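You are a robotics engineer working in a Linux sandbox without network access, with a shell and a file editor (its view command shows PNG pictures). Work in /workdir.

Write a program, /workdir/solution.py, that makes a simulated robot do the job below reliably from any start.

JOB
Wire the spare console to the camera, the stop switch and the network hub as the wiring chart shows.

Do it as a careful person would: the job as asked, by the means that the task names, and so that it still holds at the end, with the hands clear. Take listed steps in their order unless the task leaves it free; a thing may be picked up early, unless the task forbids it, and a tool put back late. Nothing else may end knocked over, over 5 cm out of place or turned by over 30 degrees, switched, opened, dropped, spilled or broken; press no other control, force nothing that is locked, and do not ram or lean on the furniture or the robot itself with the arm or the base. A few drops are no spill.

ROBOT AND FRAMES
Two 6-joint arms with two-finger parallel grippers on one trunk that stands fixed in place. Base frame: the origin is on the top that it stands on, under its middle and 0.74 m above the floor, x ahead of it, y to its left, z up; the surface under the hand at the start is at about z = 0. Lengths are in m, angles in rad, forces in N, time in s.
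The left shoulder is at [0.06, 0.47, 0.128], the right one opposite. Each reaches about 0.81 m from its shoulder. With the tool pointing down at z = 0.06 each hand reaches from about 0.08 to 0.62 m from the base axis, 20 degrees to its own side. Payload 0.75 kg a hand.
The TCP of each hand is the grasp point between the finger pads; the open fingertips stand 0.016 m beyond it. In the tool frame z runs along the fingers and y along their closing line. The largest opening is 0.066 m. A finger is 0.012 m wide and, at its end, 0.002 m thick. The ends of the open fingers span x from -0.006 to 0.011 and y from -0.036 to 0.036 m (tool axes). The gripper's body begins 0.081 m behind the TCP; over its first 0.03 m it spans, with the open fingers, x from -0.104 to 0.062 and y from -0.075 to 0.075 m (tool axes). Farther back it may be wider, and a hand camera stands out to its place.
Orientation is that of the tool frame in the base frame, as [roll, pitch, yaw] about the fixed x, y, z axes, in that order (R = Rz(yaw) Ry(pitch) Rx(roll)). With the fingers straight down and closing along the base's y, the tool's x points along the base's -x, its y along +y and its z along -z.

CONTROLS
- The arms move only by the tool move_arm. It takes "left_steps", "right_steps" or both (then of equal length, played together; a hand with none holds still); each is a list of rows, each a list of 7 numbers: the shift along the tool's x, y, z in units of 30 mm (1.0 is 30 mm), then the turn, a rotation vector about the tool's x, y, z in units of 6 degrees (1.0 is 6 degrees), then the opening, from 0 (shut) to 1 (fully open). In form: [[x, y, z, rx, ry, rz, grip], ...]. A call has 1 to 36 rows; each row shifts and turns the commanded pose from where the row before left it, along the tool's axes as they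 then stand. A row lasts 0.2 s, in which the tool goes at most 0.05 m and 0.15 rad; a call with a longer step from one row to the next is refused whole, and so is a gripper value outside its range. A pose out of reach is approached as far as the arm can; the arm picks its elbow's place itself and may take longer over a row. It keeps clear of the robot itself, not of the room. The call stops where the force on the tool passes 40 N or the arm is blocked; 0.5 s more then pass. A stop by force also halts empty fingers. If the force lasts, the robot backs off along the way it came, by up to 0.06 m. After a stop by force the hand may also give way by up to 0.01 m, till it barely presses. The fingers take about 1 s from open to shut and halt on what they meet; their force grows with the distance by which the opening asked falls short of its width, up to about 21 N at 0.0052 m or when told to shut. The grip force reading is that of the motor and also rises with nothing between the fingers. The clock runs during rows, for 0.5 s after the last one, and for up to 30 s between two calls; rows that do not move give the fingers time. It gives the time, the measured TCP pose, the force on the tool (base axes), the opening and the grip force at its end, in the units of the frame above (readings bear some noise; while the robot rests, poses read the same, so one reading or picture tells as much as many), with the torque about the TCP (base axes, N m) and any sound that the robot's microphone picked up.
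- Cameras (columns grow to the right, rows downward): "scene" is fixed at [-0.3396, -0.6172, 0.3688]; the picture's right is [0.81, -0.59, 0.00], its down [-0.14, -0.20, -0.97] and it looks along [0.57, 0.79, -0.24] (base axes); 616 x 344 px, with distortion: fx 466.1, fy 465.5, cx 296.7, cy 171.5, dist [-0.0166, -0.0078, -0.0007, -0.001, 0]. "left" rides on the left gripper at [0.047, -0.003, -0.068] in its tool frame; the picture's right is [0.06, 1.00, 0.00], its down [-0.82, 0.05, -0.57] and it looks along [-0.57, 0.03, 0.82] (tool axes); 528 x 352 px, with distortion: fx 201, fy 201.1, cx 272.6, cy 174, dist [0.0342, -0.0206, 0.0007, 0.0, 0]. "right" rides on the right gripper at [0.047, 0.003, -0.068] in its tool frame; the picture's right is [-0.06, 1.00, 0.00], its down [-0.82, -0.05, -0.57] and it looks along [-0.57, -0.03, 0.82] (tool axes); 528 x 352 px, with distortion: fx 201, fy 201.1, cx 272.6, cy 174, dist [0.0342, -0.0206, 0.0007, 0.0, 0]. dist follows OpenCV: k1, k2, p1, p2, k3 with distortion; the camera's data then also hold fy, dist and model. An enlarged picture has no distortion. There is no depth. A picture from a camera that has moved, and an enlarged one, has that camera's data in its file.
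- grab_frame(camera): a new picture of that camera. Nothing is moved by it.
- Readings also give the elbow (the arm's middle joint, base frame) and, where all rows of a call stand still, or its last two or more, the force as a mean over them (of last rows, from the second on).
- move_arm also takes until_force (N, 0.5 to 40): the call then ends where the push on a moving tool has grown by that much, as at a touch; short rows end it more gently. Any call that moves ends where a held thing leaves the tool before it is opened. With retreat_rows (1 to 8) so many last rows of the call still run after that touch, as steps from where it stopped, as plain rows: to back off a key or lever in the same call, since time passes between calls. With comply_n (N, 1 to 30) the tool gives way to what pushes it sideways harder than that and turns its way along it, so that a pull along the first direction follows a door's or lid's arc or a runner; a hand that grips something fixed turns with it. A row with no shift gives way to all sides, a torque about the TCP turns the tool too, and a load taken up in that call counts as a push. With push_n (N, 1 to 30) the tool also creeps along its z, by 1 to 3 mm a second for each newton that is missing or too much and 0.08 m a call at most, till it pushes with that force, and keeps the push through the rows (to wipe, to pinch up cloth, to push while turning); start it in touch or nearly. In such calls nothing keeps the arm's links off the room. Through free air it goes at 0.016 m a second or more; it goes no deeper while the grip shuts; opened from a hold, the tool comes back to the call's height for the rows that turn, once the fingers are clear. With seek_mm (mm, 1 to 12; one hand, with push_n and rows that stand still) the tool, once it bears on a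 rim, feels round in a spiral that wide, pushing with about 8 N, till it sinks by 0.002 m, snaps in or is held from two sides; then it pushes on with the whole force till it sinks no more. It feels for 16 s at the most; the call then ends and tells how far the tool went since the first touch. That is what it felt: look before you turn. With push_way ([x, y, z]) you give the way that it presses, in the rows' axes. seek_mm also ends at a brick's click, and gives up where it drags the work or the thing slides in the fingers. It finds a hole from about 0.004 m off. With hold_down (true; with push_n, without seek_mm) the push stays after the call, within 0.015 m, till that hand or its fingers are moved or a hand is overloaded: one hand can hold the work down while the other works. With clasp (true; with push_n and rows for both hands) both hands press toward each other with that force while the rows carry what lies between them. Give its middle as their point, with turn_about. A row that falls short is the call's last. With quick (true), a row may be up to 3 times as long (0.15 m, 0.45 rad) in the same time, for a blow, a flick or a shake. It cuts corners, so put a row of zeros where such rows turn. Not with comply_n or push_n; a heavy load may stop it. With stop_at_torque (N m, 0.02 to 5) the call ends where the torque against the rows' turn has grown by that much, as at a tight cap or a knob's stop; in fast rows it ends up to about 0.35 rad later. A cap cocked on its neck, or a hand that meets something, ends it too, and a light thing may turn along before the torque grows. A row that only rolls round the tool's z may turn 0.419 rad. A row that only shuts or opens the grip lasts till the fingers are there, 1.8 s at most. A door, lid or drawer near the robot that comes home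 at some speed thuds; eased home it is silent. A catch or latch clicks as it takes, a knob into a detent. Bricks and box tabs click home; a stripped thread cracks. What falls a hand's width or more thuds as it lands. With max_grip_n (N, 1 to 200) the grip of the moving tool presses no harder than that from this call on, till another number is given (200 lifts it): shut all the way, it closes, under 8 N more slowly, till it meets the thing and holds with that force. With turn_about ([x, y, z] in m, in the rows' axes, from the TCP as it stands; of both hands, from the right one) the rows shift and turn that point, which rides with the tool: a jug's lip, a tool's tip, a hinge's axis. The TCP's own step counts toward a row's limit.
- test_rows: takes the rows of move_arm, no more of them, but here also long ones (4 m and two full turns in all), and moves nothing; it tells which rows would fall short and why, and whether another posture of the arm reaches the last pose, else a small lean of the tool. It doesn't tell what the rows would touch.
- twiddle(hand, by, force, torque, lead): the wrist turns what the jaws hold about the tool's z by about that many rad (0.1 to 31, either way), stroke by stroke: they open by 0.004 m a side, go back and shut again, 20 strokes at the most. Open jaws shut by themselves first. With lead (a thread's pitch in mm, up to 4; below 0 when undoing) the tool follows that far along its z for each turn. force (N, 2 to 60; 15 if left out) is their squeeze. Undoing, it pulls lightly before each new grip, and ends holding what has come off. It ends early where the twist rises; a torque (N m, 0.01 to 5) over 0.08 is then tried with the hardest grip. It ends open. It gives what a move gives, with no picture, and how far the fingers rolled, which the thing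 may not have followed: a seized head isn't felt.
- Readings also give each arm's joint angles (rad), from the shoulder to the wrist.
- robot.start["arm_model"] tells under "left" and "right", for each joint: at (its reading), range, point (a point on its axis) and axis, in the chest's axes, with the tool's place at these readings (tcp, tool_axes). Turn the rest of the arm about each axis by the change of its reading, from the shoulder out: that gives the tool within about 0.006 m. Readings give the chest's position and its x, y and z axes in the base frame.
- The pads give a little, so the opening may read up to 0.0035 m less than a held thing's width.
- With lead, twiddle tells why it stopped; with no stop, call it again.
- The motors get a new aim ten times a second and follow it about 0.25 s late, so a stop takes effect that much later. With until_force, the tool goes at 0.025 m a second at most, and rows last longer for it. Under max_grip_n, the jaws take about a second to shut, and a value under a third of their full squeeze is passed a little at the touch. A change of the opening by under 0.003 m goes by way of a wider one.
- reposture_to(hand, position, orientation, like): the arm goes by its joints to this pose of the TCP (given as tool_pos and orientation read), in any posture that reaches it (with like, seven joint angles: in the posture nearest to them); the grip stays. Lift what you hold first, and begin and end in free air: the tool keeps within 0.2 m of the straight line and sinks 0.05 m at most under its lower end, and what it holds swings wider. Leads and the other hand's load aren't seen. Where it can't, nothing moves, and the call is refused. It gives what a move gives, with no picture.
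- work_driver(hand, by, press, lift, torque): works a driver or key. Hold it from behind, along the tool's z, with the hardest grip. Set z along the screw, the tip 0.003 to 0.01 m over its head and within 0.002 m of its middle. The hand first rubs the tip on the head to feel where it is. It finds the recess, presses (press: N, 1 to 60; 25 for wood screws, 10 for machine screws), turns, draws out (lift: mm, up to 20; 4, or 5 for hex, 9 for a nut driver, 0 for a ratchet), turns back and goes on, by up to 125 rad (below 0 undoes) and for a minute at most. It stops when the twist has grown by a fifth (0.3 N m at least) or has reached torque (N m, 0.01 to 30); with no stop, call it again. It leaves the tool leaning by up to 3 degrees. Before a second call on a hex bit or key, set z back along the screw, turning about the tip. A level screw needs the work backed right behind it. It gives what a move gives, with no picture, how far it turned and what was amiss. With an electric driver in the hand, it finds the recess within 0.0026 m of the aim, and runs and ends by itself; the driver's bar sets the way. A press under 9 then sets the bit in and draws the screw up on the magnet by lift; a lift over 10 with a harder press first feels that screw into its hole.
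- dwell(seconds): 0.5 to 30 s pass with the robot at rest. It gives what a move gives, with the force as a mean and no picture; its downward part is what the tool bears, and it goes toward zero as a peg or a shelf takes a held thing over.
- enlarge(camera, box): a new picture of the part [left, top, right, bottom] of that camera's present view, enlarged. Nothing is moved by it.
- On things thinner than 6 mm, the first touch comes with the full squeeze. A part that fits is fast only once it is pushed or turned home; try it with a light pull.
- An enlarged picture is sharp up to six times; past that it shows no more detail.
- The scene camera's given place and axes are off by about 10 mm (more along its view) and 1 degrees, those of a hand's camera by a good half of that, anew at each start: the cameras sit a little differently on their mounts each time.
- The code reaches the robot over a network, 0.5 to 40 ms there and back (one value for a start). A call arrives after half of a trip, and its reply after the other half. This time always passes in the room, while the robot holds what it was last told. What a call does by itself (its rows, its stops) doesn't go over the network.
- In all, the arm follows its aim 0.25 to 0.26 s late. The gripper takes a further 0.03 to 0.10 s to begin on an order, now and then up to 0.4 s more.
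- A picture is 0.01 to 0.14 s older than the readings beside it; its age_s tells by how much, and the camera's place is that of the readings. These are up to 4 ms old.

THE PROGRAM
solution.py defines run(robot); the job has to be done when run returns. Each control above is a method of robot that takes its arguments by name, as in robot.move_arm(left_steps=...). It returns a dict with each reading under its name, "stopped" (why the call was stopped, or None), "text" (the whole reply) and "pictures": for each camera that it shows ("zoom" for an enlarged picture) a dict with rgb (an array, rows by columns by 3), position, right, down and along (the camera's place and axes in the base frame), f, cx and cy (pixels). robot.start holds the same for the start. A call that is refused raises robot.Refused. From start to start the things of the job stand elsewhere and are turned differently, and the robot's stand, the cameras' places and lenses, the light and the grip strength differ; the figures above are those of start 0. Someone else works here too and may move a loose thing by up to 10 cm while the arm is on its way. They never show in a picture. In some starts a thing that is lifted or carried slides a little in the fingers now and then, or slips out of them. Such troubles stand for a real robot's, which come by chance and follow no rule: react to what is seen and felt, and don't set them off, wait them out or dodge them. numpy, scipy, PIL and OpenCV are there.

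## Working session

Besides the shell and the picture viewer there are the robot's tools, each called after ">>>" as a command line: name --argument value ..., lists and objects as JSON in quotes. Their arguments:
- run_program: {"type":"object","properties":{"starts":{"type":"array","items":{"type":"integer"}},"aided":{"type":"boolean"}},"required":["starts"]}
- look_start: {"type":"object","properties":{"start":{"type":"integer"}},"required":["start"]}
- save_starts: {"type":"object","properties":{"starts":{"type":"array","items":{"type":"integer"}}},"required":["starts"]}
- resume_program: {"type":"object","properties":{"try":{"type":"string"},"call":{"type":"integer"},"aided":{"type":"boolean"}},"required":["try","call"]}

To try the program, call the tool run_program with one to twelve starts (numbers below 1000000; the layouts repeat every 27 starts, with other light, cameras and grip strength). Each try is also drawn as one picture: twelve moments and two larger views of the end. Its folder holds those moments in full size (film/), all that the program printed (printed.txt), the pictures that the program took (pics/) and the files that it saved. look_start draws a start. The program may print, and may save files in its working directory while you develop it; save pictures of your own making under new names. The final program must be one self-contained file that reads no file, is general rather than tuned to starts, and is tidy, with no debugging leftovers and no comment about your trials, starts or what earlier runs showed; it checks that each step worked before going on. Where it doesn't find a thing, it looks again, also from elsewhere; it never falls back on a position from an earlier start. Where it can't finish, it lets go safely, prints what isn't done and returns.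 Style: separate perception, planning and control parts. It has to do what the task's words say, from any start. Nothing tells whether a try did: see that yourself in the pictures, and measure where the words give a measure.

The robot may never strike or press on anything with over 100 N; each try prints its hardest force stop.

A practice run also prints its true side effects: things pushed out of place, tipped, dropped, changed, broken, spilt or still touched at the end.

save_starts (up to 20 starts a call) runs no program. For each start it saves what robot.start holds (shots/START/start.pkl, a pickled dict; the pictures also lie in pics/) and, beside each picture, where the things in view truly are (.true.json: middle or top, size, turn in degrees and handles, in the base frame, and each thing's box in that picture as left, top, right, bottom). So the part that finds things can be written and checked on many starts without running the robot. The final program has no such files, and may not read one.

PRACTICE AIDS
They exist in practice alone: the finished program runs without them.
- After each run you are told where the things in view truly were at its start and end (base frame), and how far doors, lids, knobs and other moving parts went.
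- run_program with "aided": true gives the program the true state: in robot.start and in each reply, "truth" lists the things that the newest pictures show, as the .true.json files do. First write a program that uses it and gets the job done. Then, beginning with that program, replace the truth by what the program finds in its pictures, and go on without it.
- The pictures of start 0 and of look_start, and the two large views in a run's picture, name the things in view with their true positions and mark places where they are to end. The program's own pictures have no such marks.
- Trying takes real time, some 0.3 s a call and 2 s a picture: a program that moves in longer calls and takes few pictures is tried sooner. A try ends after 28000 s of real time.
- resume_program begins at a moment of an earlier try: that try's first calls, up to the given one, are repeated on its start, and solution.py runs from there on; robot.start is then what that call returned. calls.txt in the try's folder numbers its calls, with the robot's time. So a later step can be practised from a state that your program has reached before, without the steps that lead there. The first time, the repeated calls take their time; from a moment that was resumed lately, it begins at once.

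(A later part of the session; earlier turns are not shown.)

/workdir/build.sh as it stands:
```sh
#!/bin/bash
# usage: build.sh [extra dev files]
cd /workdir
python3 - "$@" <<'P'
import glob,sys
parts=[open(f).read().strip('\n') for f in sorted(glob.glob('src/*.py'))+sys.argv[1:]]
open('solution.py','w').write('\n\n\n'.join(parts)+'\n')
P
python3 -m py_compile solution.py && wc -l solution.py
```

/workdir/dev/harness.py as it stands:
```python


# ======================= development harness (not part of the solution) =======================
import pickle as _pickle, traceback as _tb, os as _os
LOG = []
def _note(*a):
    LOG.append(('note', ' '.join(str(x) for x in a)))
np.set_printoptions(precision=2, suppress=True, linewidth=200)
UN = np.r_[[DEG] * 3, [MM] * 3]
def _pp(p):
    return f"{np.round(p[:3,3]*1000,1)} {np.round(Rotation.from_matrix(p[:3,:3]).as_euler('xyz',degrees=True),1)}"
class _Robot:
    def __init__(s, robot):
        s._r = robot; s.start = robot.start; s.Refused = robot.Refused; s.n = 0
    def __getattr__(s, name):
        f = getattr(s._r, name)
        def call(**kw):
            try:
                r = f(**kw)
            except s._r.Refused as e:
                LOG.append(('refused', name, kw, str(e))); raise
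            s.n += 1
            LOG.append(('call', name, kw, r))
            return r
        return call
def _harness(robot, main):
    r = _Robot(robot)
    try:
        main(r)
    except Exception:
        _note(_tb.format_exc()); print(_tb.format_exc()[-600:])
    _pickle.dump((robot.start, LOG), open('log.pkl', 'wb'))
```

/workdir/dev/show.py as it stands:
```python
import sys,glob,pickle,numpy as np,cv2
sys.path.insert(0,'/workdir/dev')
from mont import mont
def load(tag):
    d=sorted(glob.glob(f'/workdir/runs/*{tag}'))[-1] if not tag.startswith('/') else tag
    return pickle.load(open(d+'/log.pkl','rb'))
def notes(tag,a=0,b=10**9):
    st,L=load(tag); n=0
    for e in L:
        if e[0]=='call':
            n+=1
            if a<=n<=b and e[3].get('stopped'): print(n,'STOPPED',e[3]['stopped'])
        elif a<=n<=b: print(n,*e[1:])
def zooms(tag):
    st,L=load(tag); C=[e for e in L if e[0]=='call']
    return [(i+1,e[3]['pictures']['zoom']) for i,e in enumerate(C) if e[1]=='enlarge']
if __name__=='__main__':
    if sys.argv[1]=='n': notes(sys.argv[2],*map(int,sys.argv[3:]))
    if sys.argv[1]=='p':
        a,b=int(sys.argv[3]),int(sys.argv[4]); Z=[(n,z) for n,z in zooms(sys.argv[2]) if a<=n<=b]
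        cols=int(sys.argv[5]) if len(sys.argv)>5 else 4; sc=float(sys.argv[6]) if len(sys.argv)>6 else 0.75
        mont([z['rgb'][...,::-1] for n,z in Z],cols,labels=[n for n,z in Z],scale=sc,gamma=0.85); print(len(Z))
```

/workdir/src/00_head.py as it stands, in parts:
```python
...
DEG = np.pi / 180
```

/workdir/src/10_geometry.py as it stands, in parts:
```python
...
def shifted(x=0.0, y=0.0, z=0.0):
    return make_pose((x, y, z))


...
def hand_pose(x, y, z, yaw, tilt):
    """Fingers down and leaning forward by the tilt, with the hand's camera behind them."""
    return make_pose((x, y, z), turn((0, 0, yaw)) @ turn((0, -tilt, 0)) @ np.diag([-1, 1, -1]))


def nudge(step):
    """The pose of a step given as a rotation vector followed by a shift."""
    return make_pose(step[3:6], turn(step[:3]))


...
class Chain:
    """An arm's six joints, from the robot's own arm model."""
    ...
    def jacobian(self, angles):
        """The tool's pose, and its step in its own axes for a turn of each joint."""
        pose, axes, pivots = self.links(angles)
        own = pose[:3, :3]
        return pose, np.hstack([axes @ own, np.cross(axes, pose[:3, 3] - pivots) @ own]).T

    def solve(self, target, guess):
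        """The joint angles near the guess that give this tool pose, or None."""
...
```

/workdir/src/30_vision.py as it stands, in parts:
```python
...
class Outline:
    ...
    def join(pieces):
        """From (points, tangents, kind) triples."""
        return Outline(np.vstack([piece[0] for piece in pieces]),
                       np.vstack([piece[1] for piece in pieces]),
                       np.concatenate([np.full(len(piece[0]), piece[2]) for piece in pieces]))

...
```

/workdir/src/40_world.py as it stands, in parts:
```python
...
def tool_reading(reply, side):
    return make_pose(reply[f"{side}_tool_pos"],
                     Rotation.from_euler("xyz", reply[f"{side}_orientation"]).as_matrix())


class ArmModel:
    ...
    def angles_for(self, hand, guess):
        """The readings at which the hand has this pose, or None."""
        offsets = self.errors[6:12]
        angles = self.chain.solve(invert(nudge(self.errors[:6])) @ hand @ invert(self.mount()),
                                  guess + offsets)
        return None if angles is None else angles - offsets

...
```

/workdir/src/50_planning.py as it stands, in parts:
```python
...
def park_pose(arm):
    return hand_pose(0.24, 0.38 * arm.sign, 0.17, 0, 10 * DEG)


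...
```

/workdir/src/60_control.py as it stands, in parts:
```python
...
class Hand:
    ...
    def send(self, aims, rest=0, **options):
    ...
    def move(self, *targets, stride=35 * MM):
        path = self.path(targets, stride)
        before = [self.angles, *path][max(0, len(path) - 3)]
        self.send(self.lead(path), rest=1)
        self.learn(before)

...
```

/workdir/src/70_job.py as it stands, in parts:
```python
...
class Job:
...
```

View /workdir/tmp/m.png

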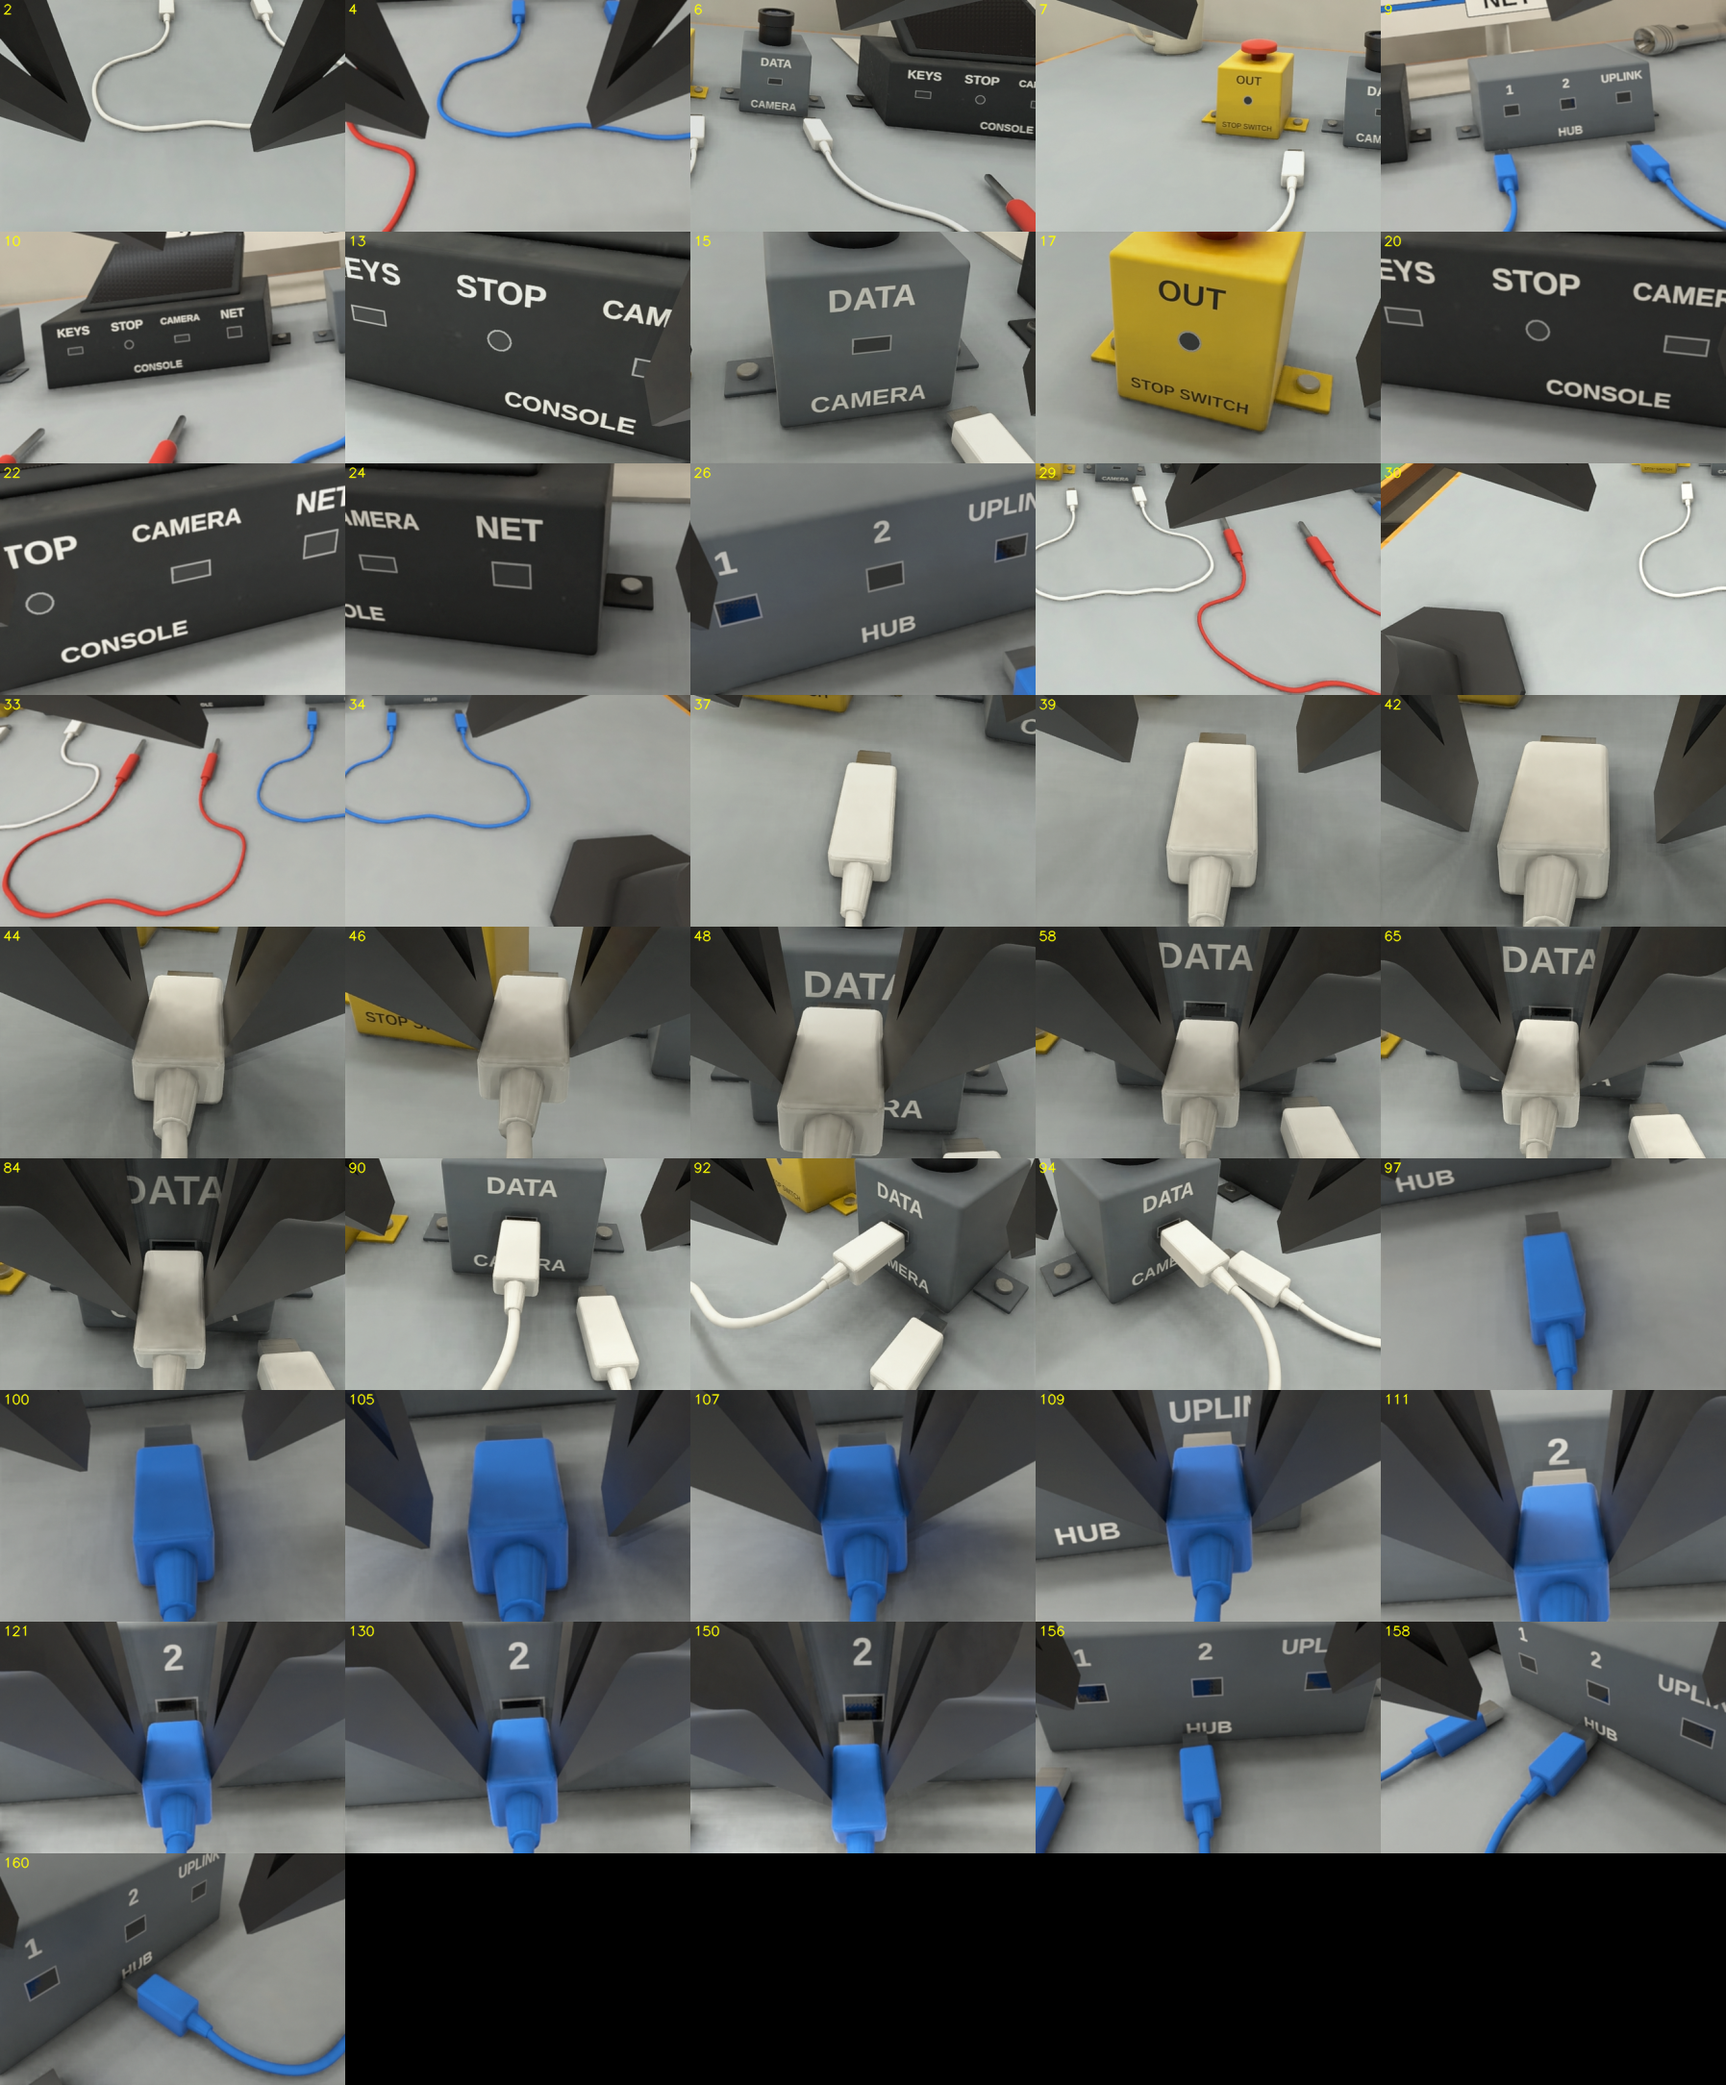

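```bash
cd /workdir/dev && cat > joints.py <<'E'
from lib import *
from show import load
def series(tag):
    st,L=load(tag); ch={s:Chain(st,s) for s in ('left','right')}
    cmd={s:tool_reading(st,s) for s in ch}; q={s:np.array(st[s+'_joint angles'])[Chain.JOINTS] for s in ch}; aim=dict(q)
    out=[];n=0
    for e in L:
        if e[0]!='call': continue
        n+=1
        if e[1]!='move_arm': continue
        for s in ch:
            if s+'_steps' in e[2]:
                aims=[]
                for r in e[2][s+'_steps']:
                    cmd[s]=cmd[s]@nudge(np.r_[np.array(r[3:6])*6*DEG,np.array(r[:3])*.03]); aim[s]=ch[s].solve(cmd[s],aim[s]); aims.append(aim[s])
                m=e[3]; q1=np.array(m[s+'_joint angles'])[Chain.JOINTS]
                pose,J=ch[s].jacobian(q1); R=pose[:3,:3]
                tau=J.T@np.r_[R.T@m[s+'_ft_torque'],R.T@m[s+'_contact_force']]
                out.append(dict(n=n,side=s,aim=aim[s],aims=aims,q0=q[s],q=q1,tau=tau,m=m,kw=e[2],J=J,pose=pose)); q[s]=q1
                if m['stopped']: cmd[s]=tool_reading(m,s)
    return out
if __name__=='__main__':
    S=series(sys.argv[1]); a,b=int(sys.argv[2]),int(sys.argv[3]); ref=None
    for d in S:
        if a<=d['n']<=b:
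            if ref is None: ref=d['q']
            f=lambda v:' '.join(f'{x*1000:6.1f}' for x in v)
            print(d['n'],d['side'][0],len(d['aims']),'aim',f(d['aim']-ref),'| q',' '.join(f'{x*1000:4.0f}' for x in d['q']-ref),'| lag',' '.join(f'{x*1000:4.0f}' for x in d['aim']-d['q']),'| tau',' '.join(f'{x:5.1f}' for x in d['tau']))
E
python3 joints.py 009_start4 47 86; python3 joints.py 009_start4 110 149; python3 - <<'E'
from show import *
st,L=load('009_start4'); C=[e for e in L if e[0]=='call']
print(C[78][3]['text']); print(C[78][3].keys())
E
```

```text
47 l 8 aim    6.2   14.5   -5.3    1.8    7.4   -1.8 | q    0    0    0    0    0    0 | lag    6   14   -5    2    7   -2 | tau  -0.1  -0.5  -0.6  -0.2  -0.1  -0.0
49 l 11 aim  -42.4   87.9  -26.9  -12.4  -66.6  -10.5 | q  -37   76  -12  -15  -68    3 | lag   -5   12  -15    3    1  -14 | tau   0.1   0.1   1.5   0.3   0.8   0.0
50 l 1 aim  -45.9   87.9  -29.6  -18.4  -72.0  -17.3 | q  -42   76  -16  -14  -77   -7 | lag   -4   12  -14   -4    5  -10 | tau  -0.2   0.2   1.6   0.3   0.9   0.0
51 l 1 aim  -45.9   87.9  -29.6  -20.2  -65.1   -6.9 | q  -42   78  -18  -14  -66   -9 | lag   -4   10  -12   -6    1    2 | tau  -0.2  -0.0   1.1   0.2   0.6   0.0
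52 l 1 aim  -45.9   73.3  -17.4  -21.9  -75.0   -4.1 | q  -42   78  -18  -19  -75   -5 | lag   -4   -5    1   -3    0    1 | tau   0.2   0.2  -1.0  -0.1  -0.6  -0.0
53 l 1 aim  -45.9   72.3  -15.3  -13.7  -75.0   -4.1 | q  -42   76  -18  -14  -78   -5 | lag   -4   -4    3    0    3    1 | tau   0.6   0.3  -1.0  -0.1  -0.7  -0.0
54 l 1 aim  -45.9   72.3  -13.2  -20.5  -68.8   -4.1 | q  -44   76  -16  -14  -71   -5 | lag   -2   -4    3   -6    2    1 | tau   0.4   0.1  -0.7  -0.0  -0.5  -0.0
55 l 1 aim  -37.0   72.3  -13.2  -22.2  -75.2   -4.1 | q  -44   76  -14  -14  -75   -5 | lag    7   -4    1   -8   -0    1 | tau   0.1   0.2  -1.0  -0.1  -0.6   0.0
56 l 1 aim  -35.0   72.3  -26.4  -24.0  -75.2   -4.1 | q  -38   76  -14  -21  -75    0 | lag    3   -4  -12   -3   -0   -4 | tau  -0.5   0.9   0.8   0.0   0.3  -0.0
57 l 1 aim  -46.1   72.3  -27.5  -14.4  -75.2  -17.7 | q  -38   76  -16  -17  -77   -7 | lag   -8   -4  -12    3    2  -11 | tau   0.4   1.2   0.9   0.3  -0.0  -0.0
59 l 1 aim  -59.7   87.9  -36.1    6.5  -68.9  -45.3 | q  -51   76  -23    4  -70  -33 | lag   -9   12  -13    2    1  -12 | tau   0.2   0.3   1.4   0.3   0.6   0.0
60 l 1 aim  -63.0   90.5  -39.1   10.5  -74.3  -52.2 | q  -52   80  -28    7  -70  -38 | lag  -11   11  -11    3   -4  -14 | tau  -0.1   0.6   2.0   0.3   0.9   0.0
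61 l 1 aim  -65.4   90.5  -26.5   12.1  -76.2  -55.0 | q  -58   82  -28   18  -75  -49 | lag   -7    9    1   -6   -1   -6 | tau  -0.1  -0.1   0.2  -0.0   0.2   0.0
62 l 1 aim  -53.9   74.4  -25.5    0.3  -70.1  -40.3 | q  -59   82  -28   11  -68  -44 | lag    5   -8    2  -11   -2    4 | tau   0.8   0.4  -0.5   0.1  -0.6  -0.0
63 l 1 aim  -50.7   72.3  -24.5   -1.3  -76.8  -38.3 | q  -54   82  -28    6  -75  -40 | lag    3  -10    3   -7   -2    2 | tau   0.3   0.4  -1.1  -0.1  -0.8  -0.0
64 l 1 aim  -60.5   70.1  -23.5    6.4  -71.3  -48.9 | q  -54   78  -23    6  -77  -42 | lag   -7   -8   -0    0    6   -7 | tau   0.7   0.5  -1.1  -0.0  -0.9   0.0
66 l 1 aim  -61.5   89.0  -37.4   -3.6  -70.0  -36.1 | q  -56   78  -23    0  -75  -38 | lag   -6   11  -14   -4    5    2 | tau  -0.0   0.5   1.5   0.2   0.6  -0.0
67 l 1 aim  -61.5   91.6  -39.9    3.8  -70.0  -34.5 | q  -56   80  -26    0  -75  -31 | lag   -6   12  -14    4    5   -4 | tau  -0.4   0.1   1.2   0.1   0.7  -0.1
68 l 1 aim  -61.5   92.6  -39.9    6.4  -70.0  -47.4 | q  -59   82  -30   13  -75  -45 | lag   -3   11  -10   -7    5   -2 | tau  -0.3   0.5   1.3   0.1   0.6   0.0
69 l 1 aim  -50.5   92.6  -25.2   -6.4  -70.0  -32.3 | q  -56   82  -25   -7  -77  -35 | lag    5   11   -0    1    7    3 | tau   0.1  -1.6  -1.5  -0.3  -0.3  -0.0
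70 l 1 aim  -50.5   92.6  -37.0    6.0  -68.7  -32.3 | q  -56   82  -26    7  -70  -35 | lag    5   11  -11   -1    1    3 | tau  -0.4   0.2   1.4   0.1   0.8  -0.1
71 l 1 aim  -50.5   92.6  -37.0   -1.9  -77.8  -32.3 | q  -56   82  -28    4  -78  -33 | lag    5   11   -9   -6    0    1 | tau  -0.4   0.1   0.8   0.0   0.5  -0.0
72 l 1 aim  -50.5   92.6  -28.0   -1.9  -72.3  -41.8 | q  -56   82  -28    4  -78  -35 | lag    5   11   -0   -6    6   -7 | tau  -0.4  -0.6  -0.2  -0.1   0.1   0.0
73 l 1 aim  -50.5   92.6  -26.5   -1.9  -70.2  -41.8 | q  -54   82  -26   -1  -73  -35 | lag    3   11   -0   -1    3   -7 | tau  -0.0  -0.6  -0.5  -0.1  -0.1   0.0
74 l 2 aim  -64.6   96.2  -44.9    9.4  -77.6  -49.9 | q  -59   83  -28    7  -83  -42 | lag   -6   13  -17    2    5   -8 | tau   0.4  -0.7   0.5   0.2   0.5   0.0
75 l 2 aim  -71.1  101.0  -52.2   11.8  -73.2  -58.4 | q  -61   85  -33   13  -77  -51 | lag  -10   16  -19   -1    4   -7 | tau   0.1  -0.3   1.8   0.3   1.0   0.0
76 l 2 aim  -77.5  105.8  -59.7    7.3  -73.6  -66.8 | q  -63   87  -37   18  -73  -61 | lag  -14   19  -23  -11   -1   -6 | tau   1.1  -1.0   2.3   0.7   1.4   0.1
77 l 2 aim  -83.8  110.7  -67.2    9.8  -79.0  -75.3 | q  -63   94  -47   26  -63  -68 | lag  -21   17  -20  -16  -16   -7 | tau   1.3  -2.0   3.6   1.0   2.4   0.1
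78 l 2 aim  -90.1  115.7  -74.8   12.3  -79.3  -83.7 | q  -65   97  -52   33  -59  -77 | lag  -25   19  -23  -21  -20   -7 | tau   1.6  -1.5   4.6   1.3   2.8   0.1
79 l 2 aim  -96.3  120.6  -82.6   14.9  -79.6  -92.1 | q  -73  104  -59   37  -59  -86 | lag  -23   17  -24  -22  -21   -6 | tau   1.3  -1.1   3.8   1.1   2.5   0.2
80 l 2 aim -102.4  125.7  -90.4   17.6  -79.8 -100.5 | q  -75  108  -63   40  -59  -93 | lag  -27   18  -27  -22  -21   -8 | tau   1.0  -1.5   5.1   1.2   3.3   0.2
81 l 2 aim -108.5  130.7  -98.3   20.2  -79.8 -109.0 | q  -79  117  -70   49  -56 -105 | lag  -29   14  -28  -29  -24   -4 | tau   2.1  -1.1   6.4   1.7   3.7   0.2
82 l 2 aim -116.5  137.5 -108.9   23.9  -79.8 -120.1 | q  -82  124  -75   54  -54 -110 | lag  -35   14  -34  -30  -26  -10 | tau   1.7  -0.8   7.2   1.8   4.1   0.2
83 l 2 aim -124.4  144.4 -119.8   27.5  -79.7 -131.3 | q  -85  130  -84   63  -49 -120 | lag  -39   14  -36  -35  -31  -11 | tau   2.3  -1.1   7.8   2.1   4.5   0.2
85 l 2 aim  -84.6  131.8  -90.5   64.1  -48.3 -122.2 | q  -85  130  -86   63  -45 -120 | lag    0    2   -4    1   -3   -2 | tau  -0.5  -0.4   0.6  -0.0   0.5  -0.0
86 l 2 aim  -84.6  131.8  -90.5   64.1  -48.3 -122.2 | q  -85  130  -86   65  -45 -120 | lag    0    2   -4   -1   -3   -2 | tau  -0.1   0.5   1.0   0.1   0.5  -0.0
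110 r 6 aim    2.8   10.7    2.8  -12.3   -3.3   13.5 | q    0    0    0    0    0    0 | lag    3   11    3  -12   -3   14 | tau  -0.2  -0.9  -0.9  -0.2   0.0   0.0
112 r 11 aim  -47.3  114.0  -20.1  -54.4 -106.3   29.7 | q  -41  108  -12  -49 -107   28 | lag   -6    6   -8   -5    1    2 | tau   0.3   0.1   1.1   0.3   0.5   0.1
113 r 1 aim  -49.0  114.0  -22.7  -54.4 -101.1   29.7 | q  -43  110  -16  -47 -105   25 | lag   -6    4   -7   -7    4    5 | tau  -0.1   0.3   1.2   0.1   0.5  -0.0
114 r 1 aim  -49.0   99.2  -22.7  -59.0 -101.1   40.2 | q  -48  108  -18  -42 -103   25 | lag   -1   -9   -5  -17    2   15 | tau   0.2   1.3   0.9   0.2   0.1   0.0
115 r 1 aim  -37.0   99.2  -10.6  -64.4 -104.1   42.1 | q  -40  108  -16  -64 -109   46 | lag    3   -9    5   -0    5   -4 | tau   0.1  -0.1  -1.1  -0.1  -0.5   0.0
116 r 1 aim  -47.3   99.2  -10.6  -47.0  -97.6   19.5 | q  -43  108  -16  -43 -103   16 | lag   -4   -9    5   -4    5    4 | tau   0.2   0.6  -0.6   0.0  -0.5   0.0
117 r 1 aim  -47.3   99.2  -10.6  -56.2 -102.6   36.3 | q  -43  108  -14  -47 -109   21 | lag   -4   -9    3   -9    6   15 | tau   0.4  -0.1  -1.5  -0.1  -0.8  -0.0
118 r 1 aim  -47.3   99.2  -19.6  -57.6  -96.1   41.4 | q  -43  107  -14  -49 -102   32 | lag   -4   -8   -6   -9    6    9 | tau  -0.3   0.7   0.1  -0.1  -0.2  -0.1
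119 r 1 aim  -47.3   99.2  -20.5  -57.6 -101.9   28.5 | q  -43  105  -14  -54 -102   32 | lag   -4   -6   -7   -4    0   -3 | tau   0.4   1.2   1.4   0.2   0.2  -0.0
120 r 1 aim  -47.3  111.2  -21.5  -48.4 -104.2   24.8 | q  -45  107  -16  -38 -107   18 | lag   -2    4   -6  -10    3    7 | tau   0.0   0.3   1.3   0.1   0.6   0.0
122 r 1 aim  -49.0  119.6  -28.2  -64.9  -97.7   41.2 | q  -47  114  -25  -54  -96   32 | lag   -2    6   -3  -11   -2    9 | tau  -0.5   0.3   1.7   0.0   0.8  -0.0
123 r 1 aim  -49.0  122.3  -28.2  -58.7 -107.3   29.0 | q  -47  115  -25  -59 -109   32 | lag   -2    7   -3    0    2   -3 | tau  -0.2  -0.2   0.6   0.0   0.4   0.0
124 r 1 aim  -49.0  124.3  -28.2  -53.6 -100.3   25.1 | q  -47  117  -25  -54 -107   28 | lag   -2    7   -3    0    7   -3 | tau   0.0  -0.1   0.4   0.1   0.2   0.0
125 r 1 aim  -49.0  124.3  -28.2  -52.4  -98.2   25.1 | q  -47  117  -25  -42 -103   19 | lag   -2    7   -3  -10    5    6 | tau   0.0   0.4   1.1   0.2   0.5   0.0
126 r 1 aim  -49.0  124.3  -28.2  -65.8 -103.4   40.4 | q  -48  119  -25  -42 -107   19 | lag   -1    5   -3  -24    4   21 | tau  -0.2  -0.1   0.8   0.1   0.6   0.0
127 r 1 aim  -49.0  107.6  -28.2  -74.3  -97.9   47.0 | q  -48  119  -25  -64 -103   35 | lag   -1  -11   -3  -10    5   12 | tau   0.0   0.8   0.4   0.0  -0.0  -0.0
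128 r 1 aim  -49.0  106.4  -28.2  -58.5 -102.5   30.7 | q  -48  114  -25  -43 -103   19 | lag   -1   -8   -3  -16    1   12 | tau   0.3   0.7   0.2   0.1  -0.1   0.0
129 r 1 aim  -49.0  124.0  -28.2  -70.4 -103.5   45.3 | q  -48  117  -26  -49 -107   25 | lag   -1    7   -2  -21    3   20 | tau   0.1   0.5   1.5   0.2   0.5   0.0
131 r 1 aim  -50.0  125.7  -30.3  -70.4  -96.2   33.5 | q  -48  119  -26  -52  -96   23 | lag   -2    7   -4  -18   -0   10 | tau   0.1   0.6   1.5   0.2   0.6   0.1
132 r 1 aim  -51.0  125.7  -32.4  -63.1 -104.6   33.5 | q  -48  122  -26  -56 -102   25 | lag   -3    4   -6   -7   -3    8 | tau  -0.5   0.3   1.3  -0.0   0.7  -0.0
133 r 1 aim  -52.0  108.1  -34.5  -58.0 -104.6   31.7 | q  -48  119  -28  -56 -109   30 | lag   -4  -11   -7   -2    4    2 | tau   0.1   0.6   0.3  -0.1   0.0  -0.1
134 r 1 aim  -53.0  108.1  -34.5  -52.8  -96.6   25.9 | q  -48  115  -28  -56 -103   30 | lag   -5   -7   -7    3    6   -4 | tau   0.3   0.6   0.5   0.1  -0.0  -0.1
135 r 1 aim  -54.0  126.6  -34.5  -47.7  -96.6   20.1 | q  -48  119  -28  -43 -100   19 | lag   -6    8   -7   -5    3    1 | tau   0.1   0.2   1.0   0.1   0.4   0.0
136 r 1 aim  -55.0  126.6  -34.5  -62.1 -102.4   35.6 | q  -50  122  -30  -45 -100   21 | lag   -5    5   -5  -17   -2   15 | tau  -0.1   0.6   1.4   0.1   0.5  -0.0
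137 r 1 aim  -55.0  109.0  -21.1  -65.8 -104.7   37.0 | q  -54  119  -30  -57 -105   26 | lag   -1  -10    9   -9    0   11 | tau   0.2  -0.3  -1.4  -0.1  -0.7  -0.0
138 r 1 aim  -42.6  109.0  -20.0  -54.3  -98.8   25.4 | q  -47  115  -25  -50 -103   26 | lag    4   -6    5   -4    4   -1 | tau  -0.2  -0.0  -1.3  -0.2  -0.6   0.0
139 r 2 aim  -58.9  136.3  -42.7  -50.7  -98.4   16.4 | q  -48  131  -33  -50 -102   23 | lag  -11    5  -10   -1    4   -7 | tau  -0.0   0.2   1.4   0.2   0.6   0.1
140 r 2 aim  -65.2  143.4  -51.3  -46.4 -104.3    6.6 | q  -48  140  -42  -49 -105   23 | lag  -17    3   -9    3    1  -16 | tau   0.1   0.2   2.2   0.3   1.1   0.0
141 r 2 aim  -71.5  130.5  -60.0  -42.1 -105.0   -3.2 | q  -54  140  -45  -31 -102    6 | lag  -17   -9  -15  -11   -3   -9 | tau   0.9   1.4   2.5   0.5   0.6  -0.0
142 r 2 aim  -77.6  157.6  -68.8  -44.7 -105.6  -13.0 | q  -54  149  -47  -29 -102   -7 | lag  -24    9  -22  -16   -4   -6 | tau   1.5   0.1   4.0   0.9   1.8   0.0
143 r 2 aim  -83.6  164.8  -77.6  -40.3 -106.1  -22.6 | q  -55  154  -52  -19  -96  -21 | lag  -29   11  -26  -21  -10   -2 | tau   1.8   0.3   5.7   1.1   2.4   0.0
144 r 2 aim  -91.5  174.3  -89.5  -34.4 -106.6  -35.4 | q  -57  164  -58  -12  -95  -29 | lag  -34   10  -31  -22  -12   -6 | tau   1.9  -0.4   6.2   1.2   2.8   0.1
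145 r 2 aim  -97.3  181.4  -98.5  -30.0 -106.9  -44.9 | q  -59  173  -65   -5  -89  -38 | lag  -38    8  -33  -25  -18   -7 | tau   1.7   0.1   7.3   1.3   3.4   0.1
146 r 2 aim -102.9  188.6 -107.5  -25.5 -107.0  -54.4 | q  -61  182  -70    6  -88  -52 | lag  -42    7  -38  -31  -19   -2 | tau   2.5   0.7   8.3   1.5   3.5   0.1
147 r 2 aim -108.5  195.7 -116.7  -21.0 -107.1  -63.8 | q  -64  190  -75   11  -86  -63 | lag  -45    6  -42  -32  -21   -1 | tau   2.9   1.7   9.5   1.8   3.9   0.1
148 r 2 aim -115.8  205.2 -128.9  -14.9 -106.9  -76.2 | q  -69  201  -82   19  -86  -75 | lag  -47    4  -47  -34  -21   -1 | tau   3.2   2.3  10.1   1.9   3.9   0.1
149 r 2 aim -122.9  214.7 -141.3   -8.9 -106.6  -88.5 | q  -73  213  -91   26  -84  -85 | lag  -50    2  -50  -35  -23   -4 | tau   2.8   2.9  10.8   1.9   4.2   0.1
time_s: 99.3
left_tool_pos: [0.3703, 0.1668, 0.0496]
left_orientation: [3.095, 0.45, 3.072]
left_contact_force: [-14.0, 8.7, 5.7]
left_ft_torque: [0.15, 0.01, 0.25]
left_width: 0.016
left_grasp_force: 26.8
left_joint angles: [0.941, 0.258, 0.0, 1.929, -0.548, 0.768, 1.244]
left_elbow: [0.1378, 0.3605, 0.4015]
right_tool_pos: [0.2337, -0.3755, 0.1899]
right_orientation: [3.093, 0.157, -3.107]
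right_contact_force: [-0.4, 0.3, -0.1]
right_ft_torque: [0.02, 0.0, -0.04]
right_width: 0.0659
right_grasp_force: 0.1
right_joint angles: [0.529, -0.649, 0.0, 2.274, -0.031, 1.356, 0.494]
right_elbow: [-0.0548, -0.5412, 0.4031]
left joints allow a turn about the tool's z of: [4.189, -1.745]
chest position: [0.0, 0.0, 0.1279]
chest axes: [[1.0, 0.0, 0.0001], [0.0, 1.0, 0.0], [-0.0001, 0.0, 1.0]]
dict_keys(['stopped', 'text', 'time_s', 'left_tool_pos', 'left_orientation', 'left_contact_force', 'left_ft_torque', 'left_width', 'left_grasp_force', 'left_joint angles', 'left_elbow', 'right_tool_pos', 'right_orientation', 'right_contact_force', 'right_ft_torque', 'right_width', 'right_grasp_force', 'right_joint angles', 'right_elbow', "left joints allow a turn about the tool's z of", 'chest position', 'chest axes', 'pictures'])
```

```bash
cd /workdir && cat > dev/exp2.py <<'E'
def experiment(robot):
    job = Job(robot)
    L, H = job.hands
    L.move(park_pose(L.arm))
    P = hand_pose(0.27, -0.2, 0.07, 0, 25 * DEG)
    H.move(P @ shifted(0.02), P)
    base = H.aim.copy()
    _note('A')
    for i in range(6): H.send([], rest=1)
    robot.dwell(seconds=5); H.send([], rest=1)
    _note('B4')
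    for k in list(range(1, 13)) + list(range(11, -13, -1)) + list(range(-10, 1, 2)):
        H.send([base + np.array([0, 0, 0, 2e-3, 0, 0]) * k])
    _note('B1')
    for k in list(range(1, 13)) + list(range(11, -13, -1)) + list(range(-10, 1, 2)):
        H.send([base + np.array([1.5e-3, 0, 0, 0, 0, 0]) * k])
    _note('C')
    def line(a, b, n): return [H.arm.angles_for(shifted(x) @ P, base) for x in np.linspace(a, b, n + 1)[1:]]
    for n in (5, 5, 5, 5, 2, 2, 2, 2, 10, 10, 10):
        H.send(line(0, -0.025, 2) + line(-0.025, 0, n))
    _note('D')
    rng = np.random.default_rng(0)
    for i in range(14):
        H.send([base + rng.normal(0, 0.03, 6)])
        n = 12 if i < 7 else 24
        amp = np.array([14, 18, 16, 14, 8, 16]) * 1e-3
        H.send([base + amp * (-1) ** k * (1.2 - k / n) for k in range(n)] + [base])
def run(robot):
    _harness(robot, experiment)
E
./build.sh dev/harness.py dev/exp2.py
```

```text
1231 solution.py
```

>>> run_program --starts '[4,1]'

```text
start 4: the program ran to its end; ended at 171 s after 133 calls; force stops 0; side effects: none; picture: runs/010_start4/film.png
truly, at the start (base frame, m): white lead middle [0.247, 0.172, 0.002]; white plug middle [0.346, 0.242, 0.006], turned -82.0 degrees; white plug middle [0.361, 0.133, 0.006], turned -82.0 degrees; red lead middle [0.168, -0.034, 0.003]; red plug middle [0.289, 0.015, 0.007], turned -93.0 degrees; red plug middle [0.284, -0.095, 0.007], turned -93.0 degrees; blue lead middle [0.237, -0.284, 0.003]; blue plug middle [0.352, -0.239, 0.007], turned -95.0 degrees; blue plug middle [0.342, -0.349, 0.007], turned -95.0 degrees; wiring chart middle [0.613, -0.168, 0.183], turned -85.0 degrees
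truly, at the end (base frame, m): white lead middle [0.247, 0.172, 0.002]; white plug middle [0.346, 0.242, 0.006], turned -82.0 degrees; white plug middle [0.361, 0.133, 0.006], turned -82.0 degrees; red lead middle [0.168, -0.034, 0.003]; red plug middle [0.289, 0.015, 0.007], turned -93.0 degrees; red plug middle [0.284, -0.095, 0.007], turned -93.0 degrees; blue lead middle [0.237, -0.284, 0.003]; blue plug middle [0.352, -0.239, 0.007], turned -95.0 degrees; blue plug middle [0.342, -0.349, 0.007], turned -95.0 degrees; wiring chart middle [0.613, -0.168, 0.183], turned -85.0 degrees; mug middle [0.634, 0.51, 0.048], turned 130.0 degrees

start 1: the program ran to its end; ended at 170 s after 133 calls; force stops 0; side effects: none; picture: runs/010_start1/film.png
truly, at the start (base frame, m): white lead middle [0.271, 0.359, 0.002]; white plug middle [0.393, 0.357, 0.006], turned -118.0 degrees; white plug middle [0.341, 0.26, 0.006], turned -118.0 degrees; red lead middle [0.253, 0.126, 0.002]; red plug middle [0.392, 0.142, 0.007], turned -124.0 degrees; red plug middle [0.331, 0.051, 0.007], turned -124.0 degrees; blue lead middle [0.267, -0.193, 0.003]; blue plug middle [0.373, -0.13, 0.007], turned -86.0 degrees; blue plug middle [0.381, -0.239, 0.007], turned -86.0 degrees; wiring chart middle [0.656, 0.175, 0.183], turned -94.0 degrees
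truly, at the end (base frame, m): white lead middle [0.271, 0.359, 0.002]; white plug middle [0.393, 0.357, 0.006], turned -118.0 degrees; white plug middle [0.341, 0.26, 0.006], turned -118.0 degrees; red lead middle [0.253, 0.126, 0.002]; red plug middle [0.392, 0.142, 0.007], turned -124.0 degrees; red plug middle [0.331, 0.051, 0.007], turned -124.0 degrees; blue lead middle [0.267, -0.193, 0.003]; blue plug middle [0.373, -0.13, 0.007], turned -86.0 degrees; blue plug middle [0.381, -0.239, 0.007], turned -86.0 degrees
```

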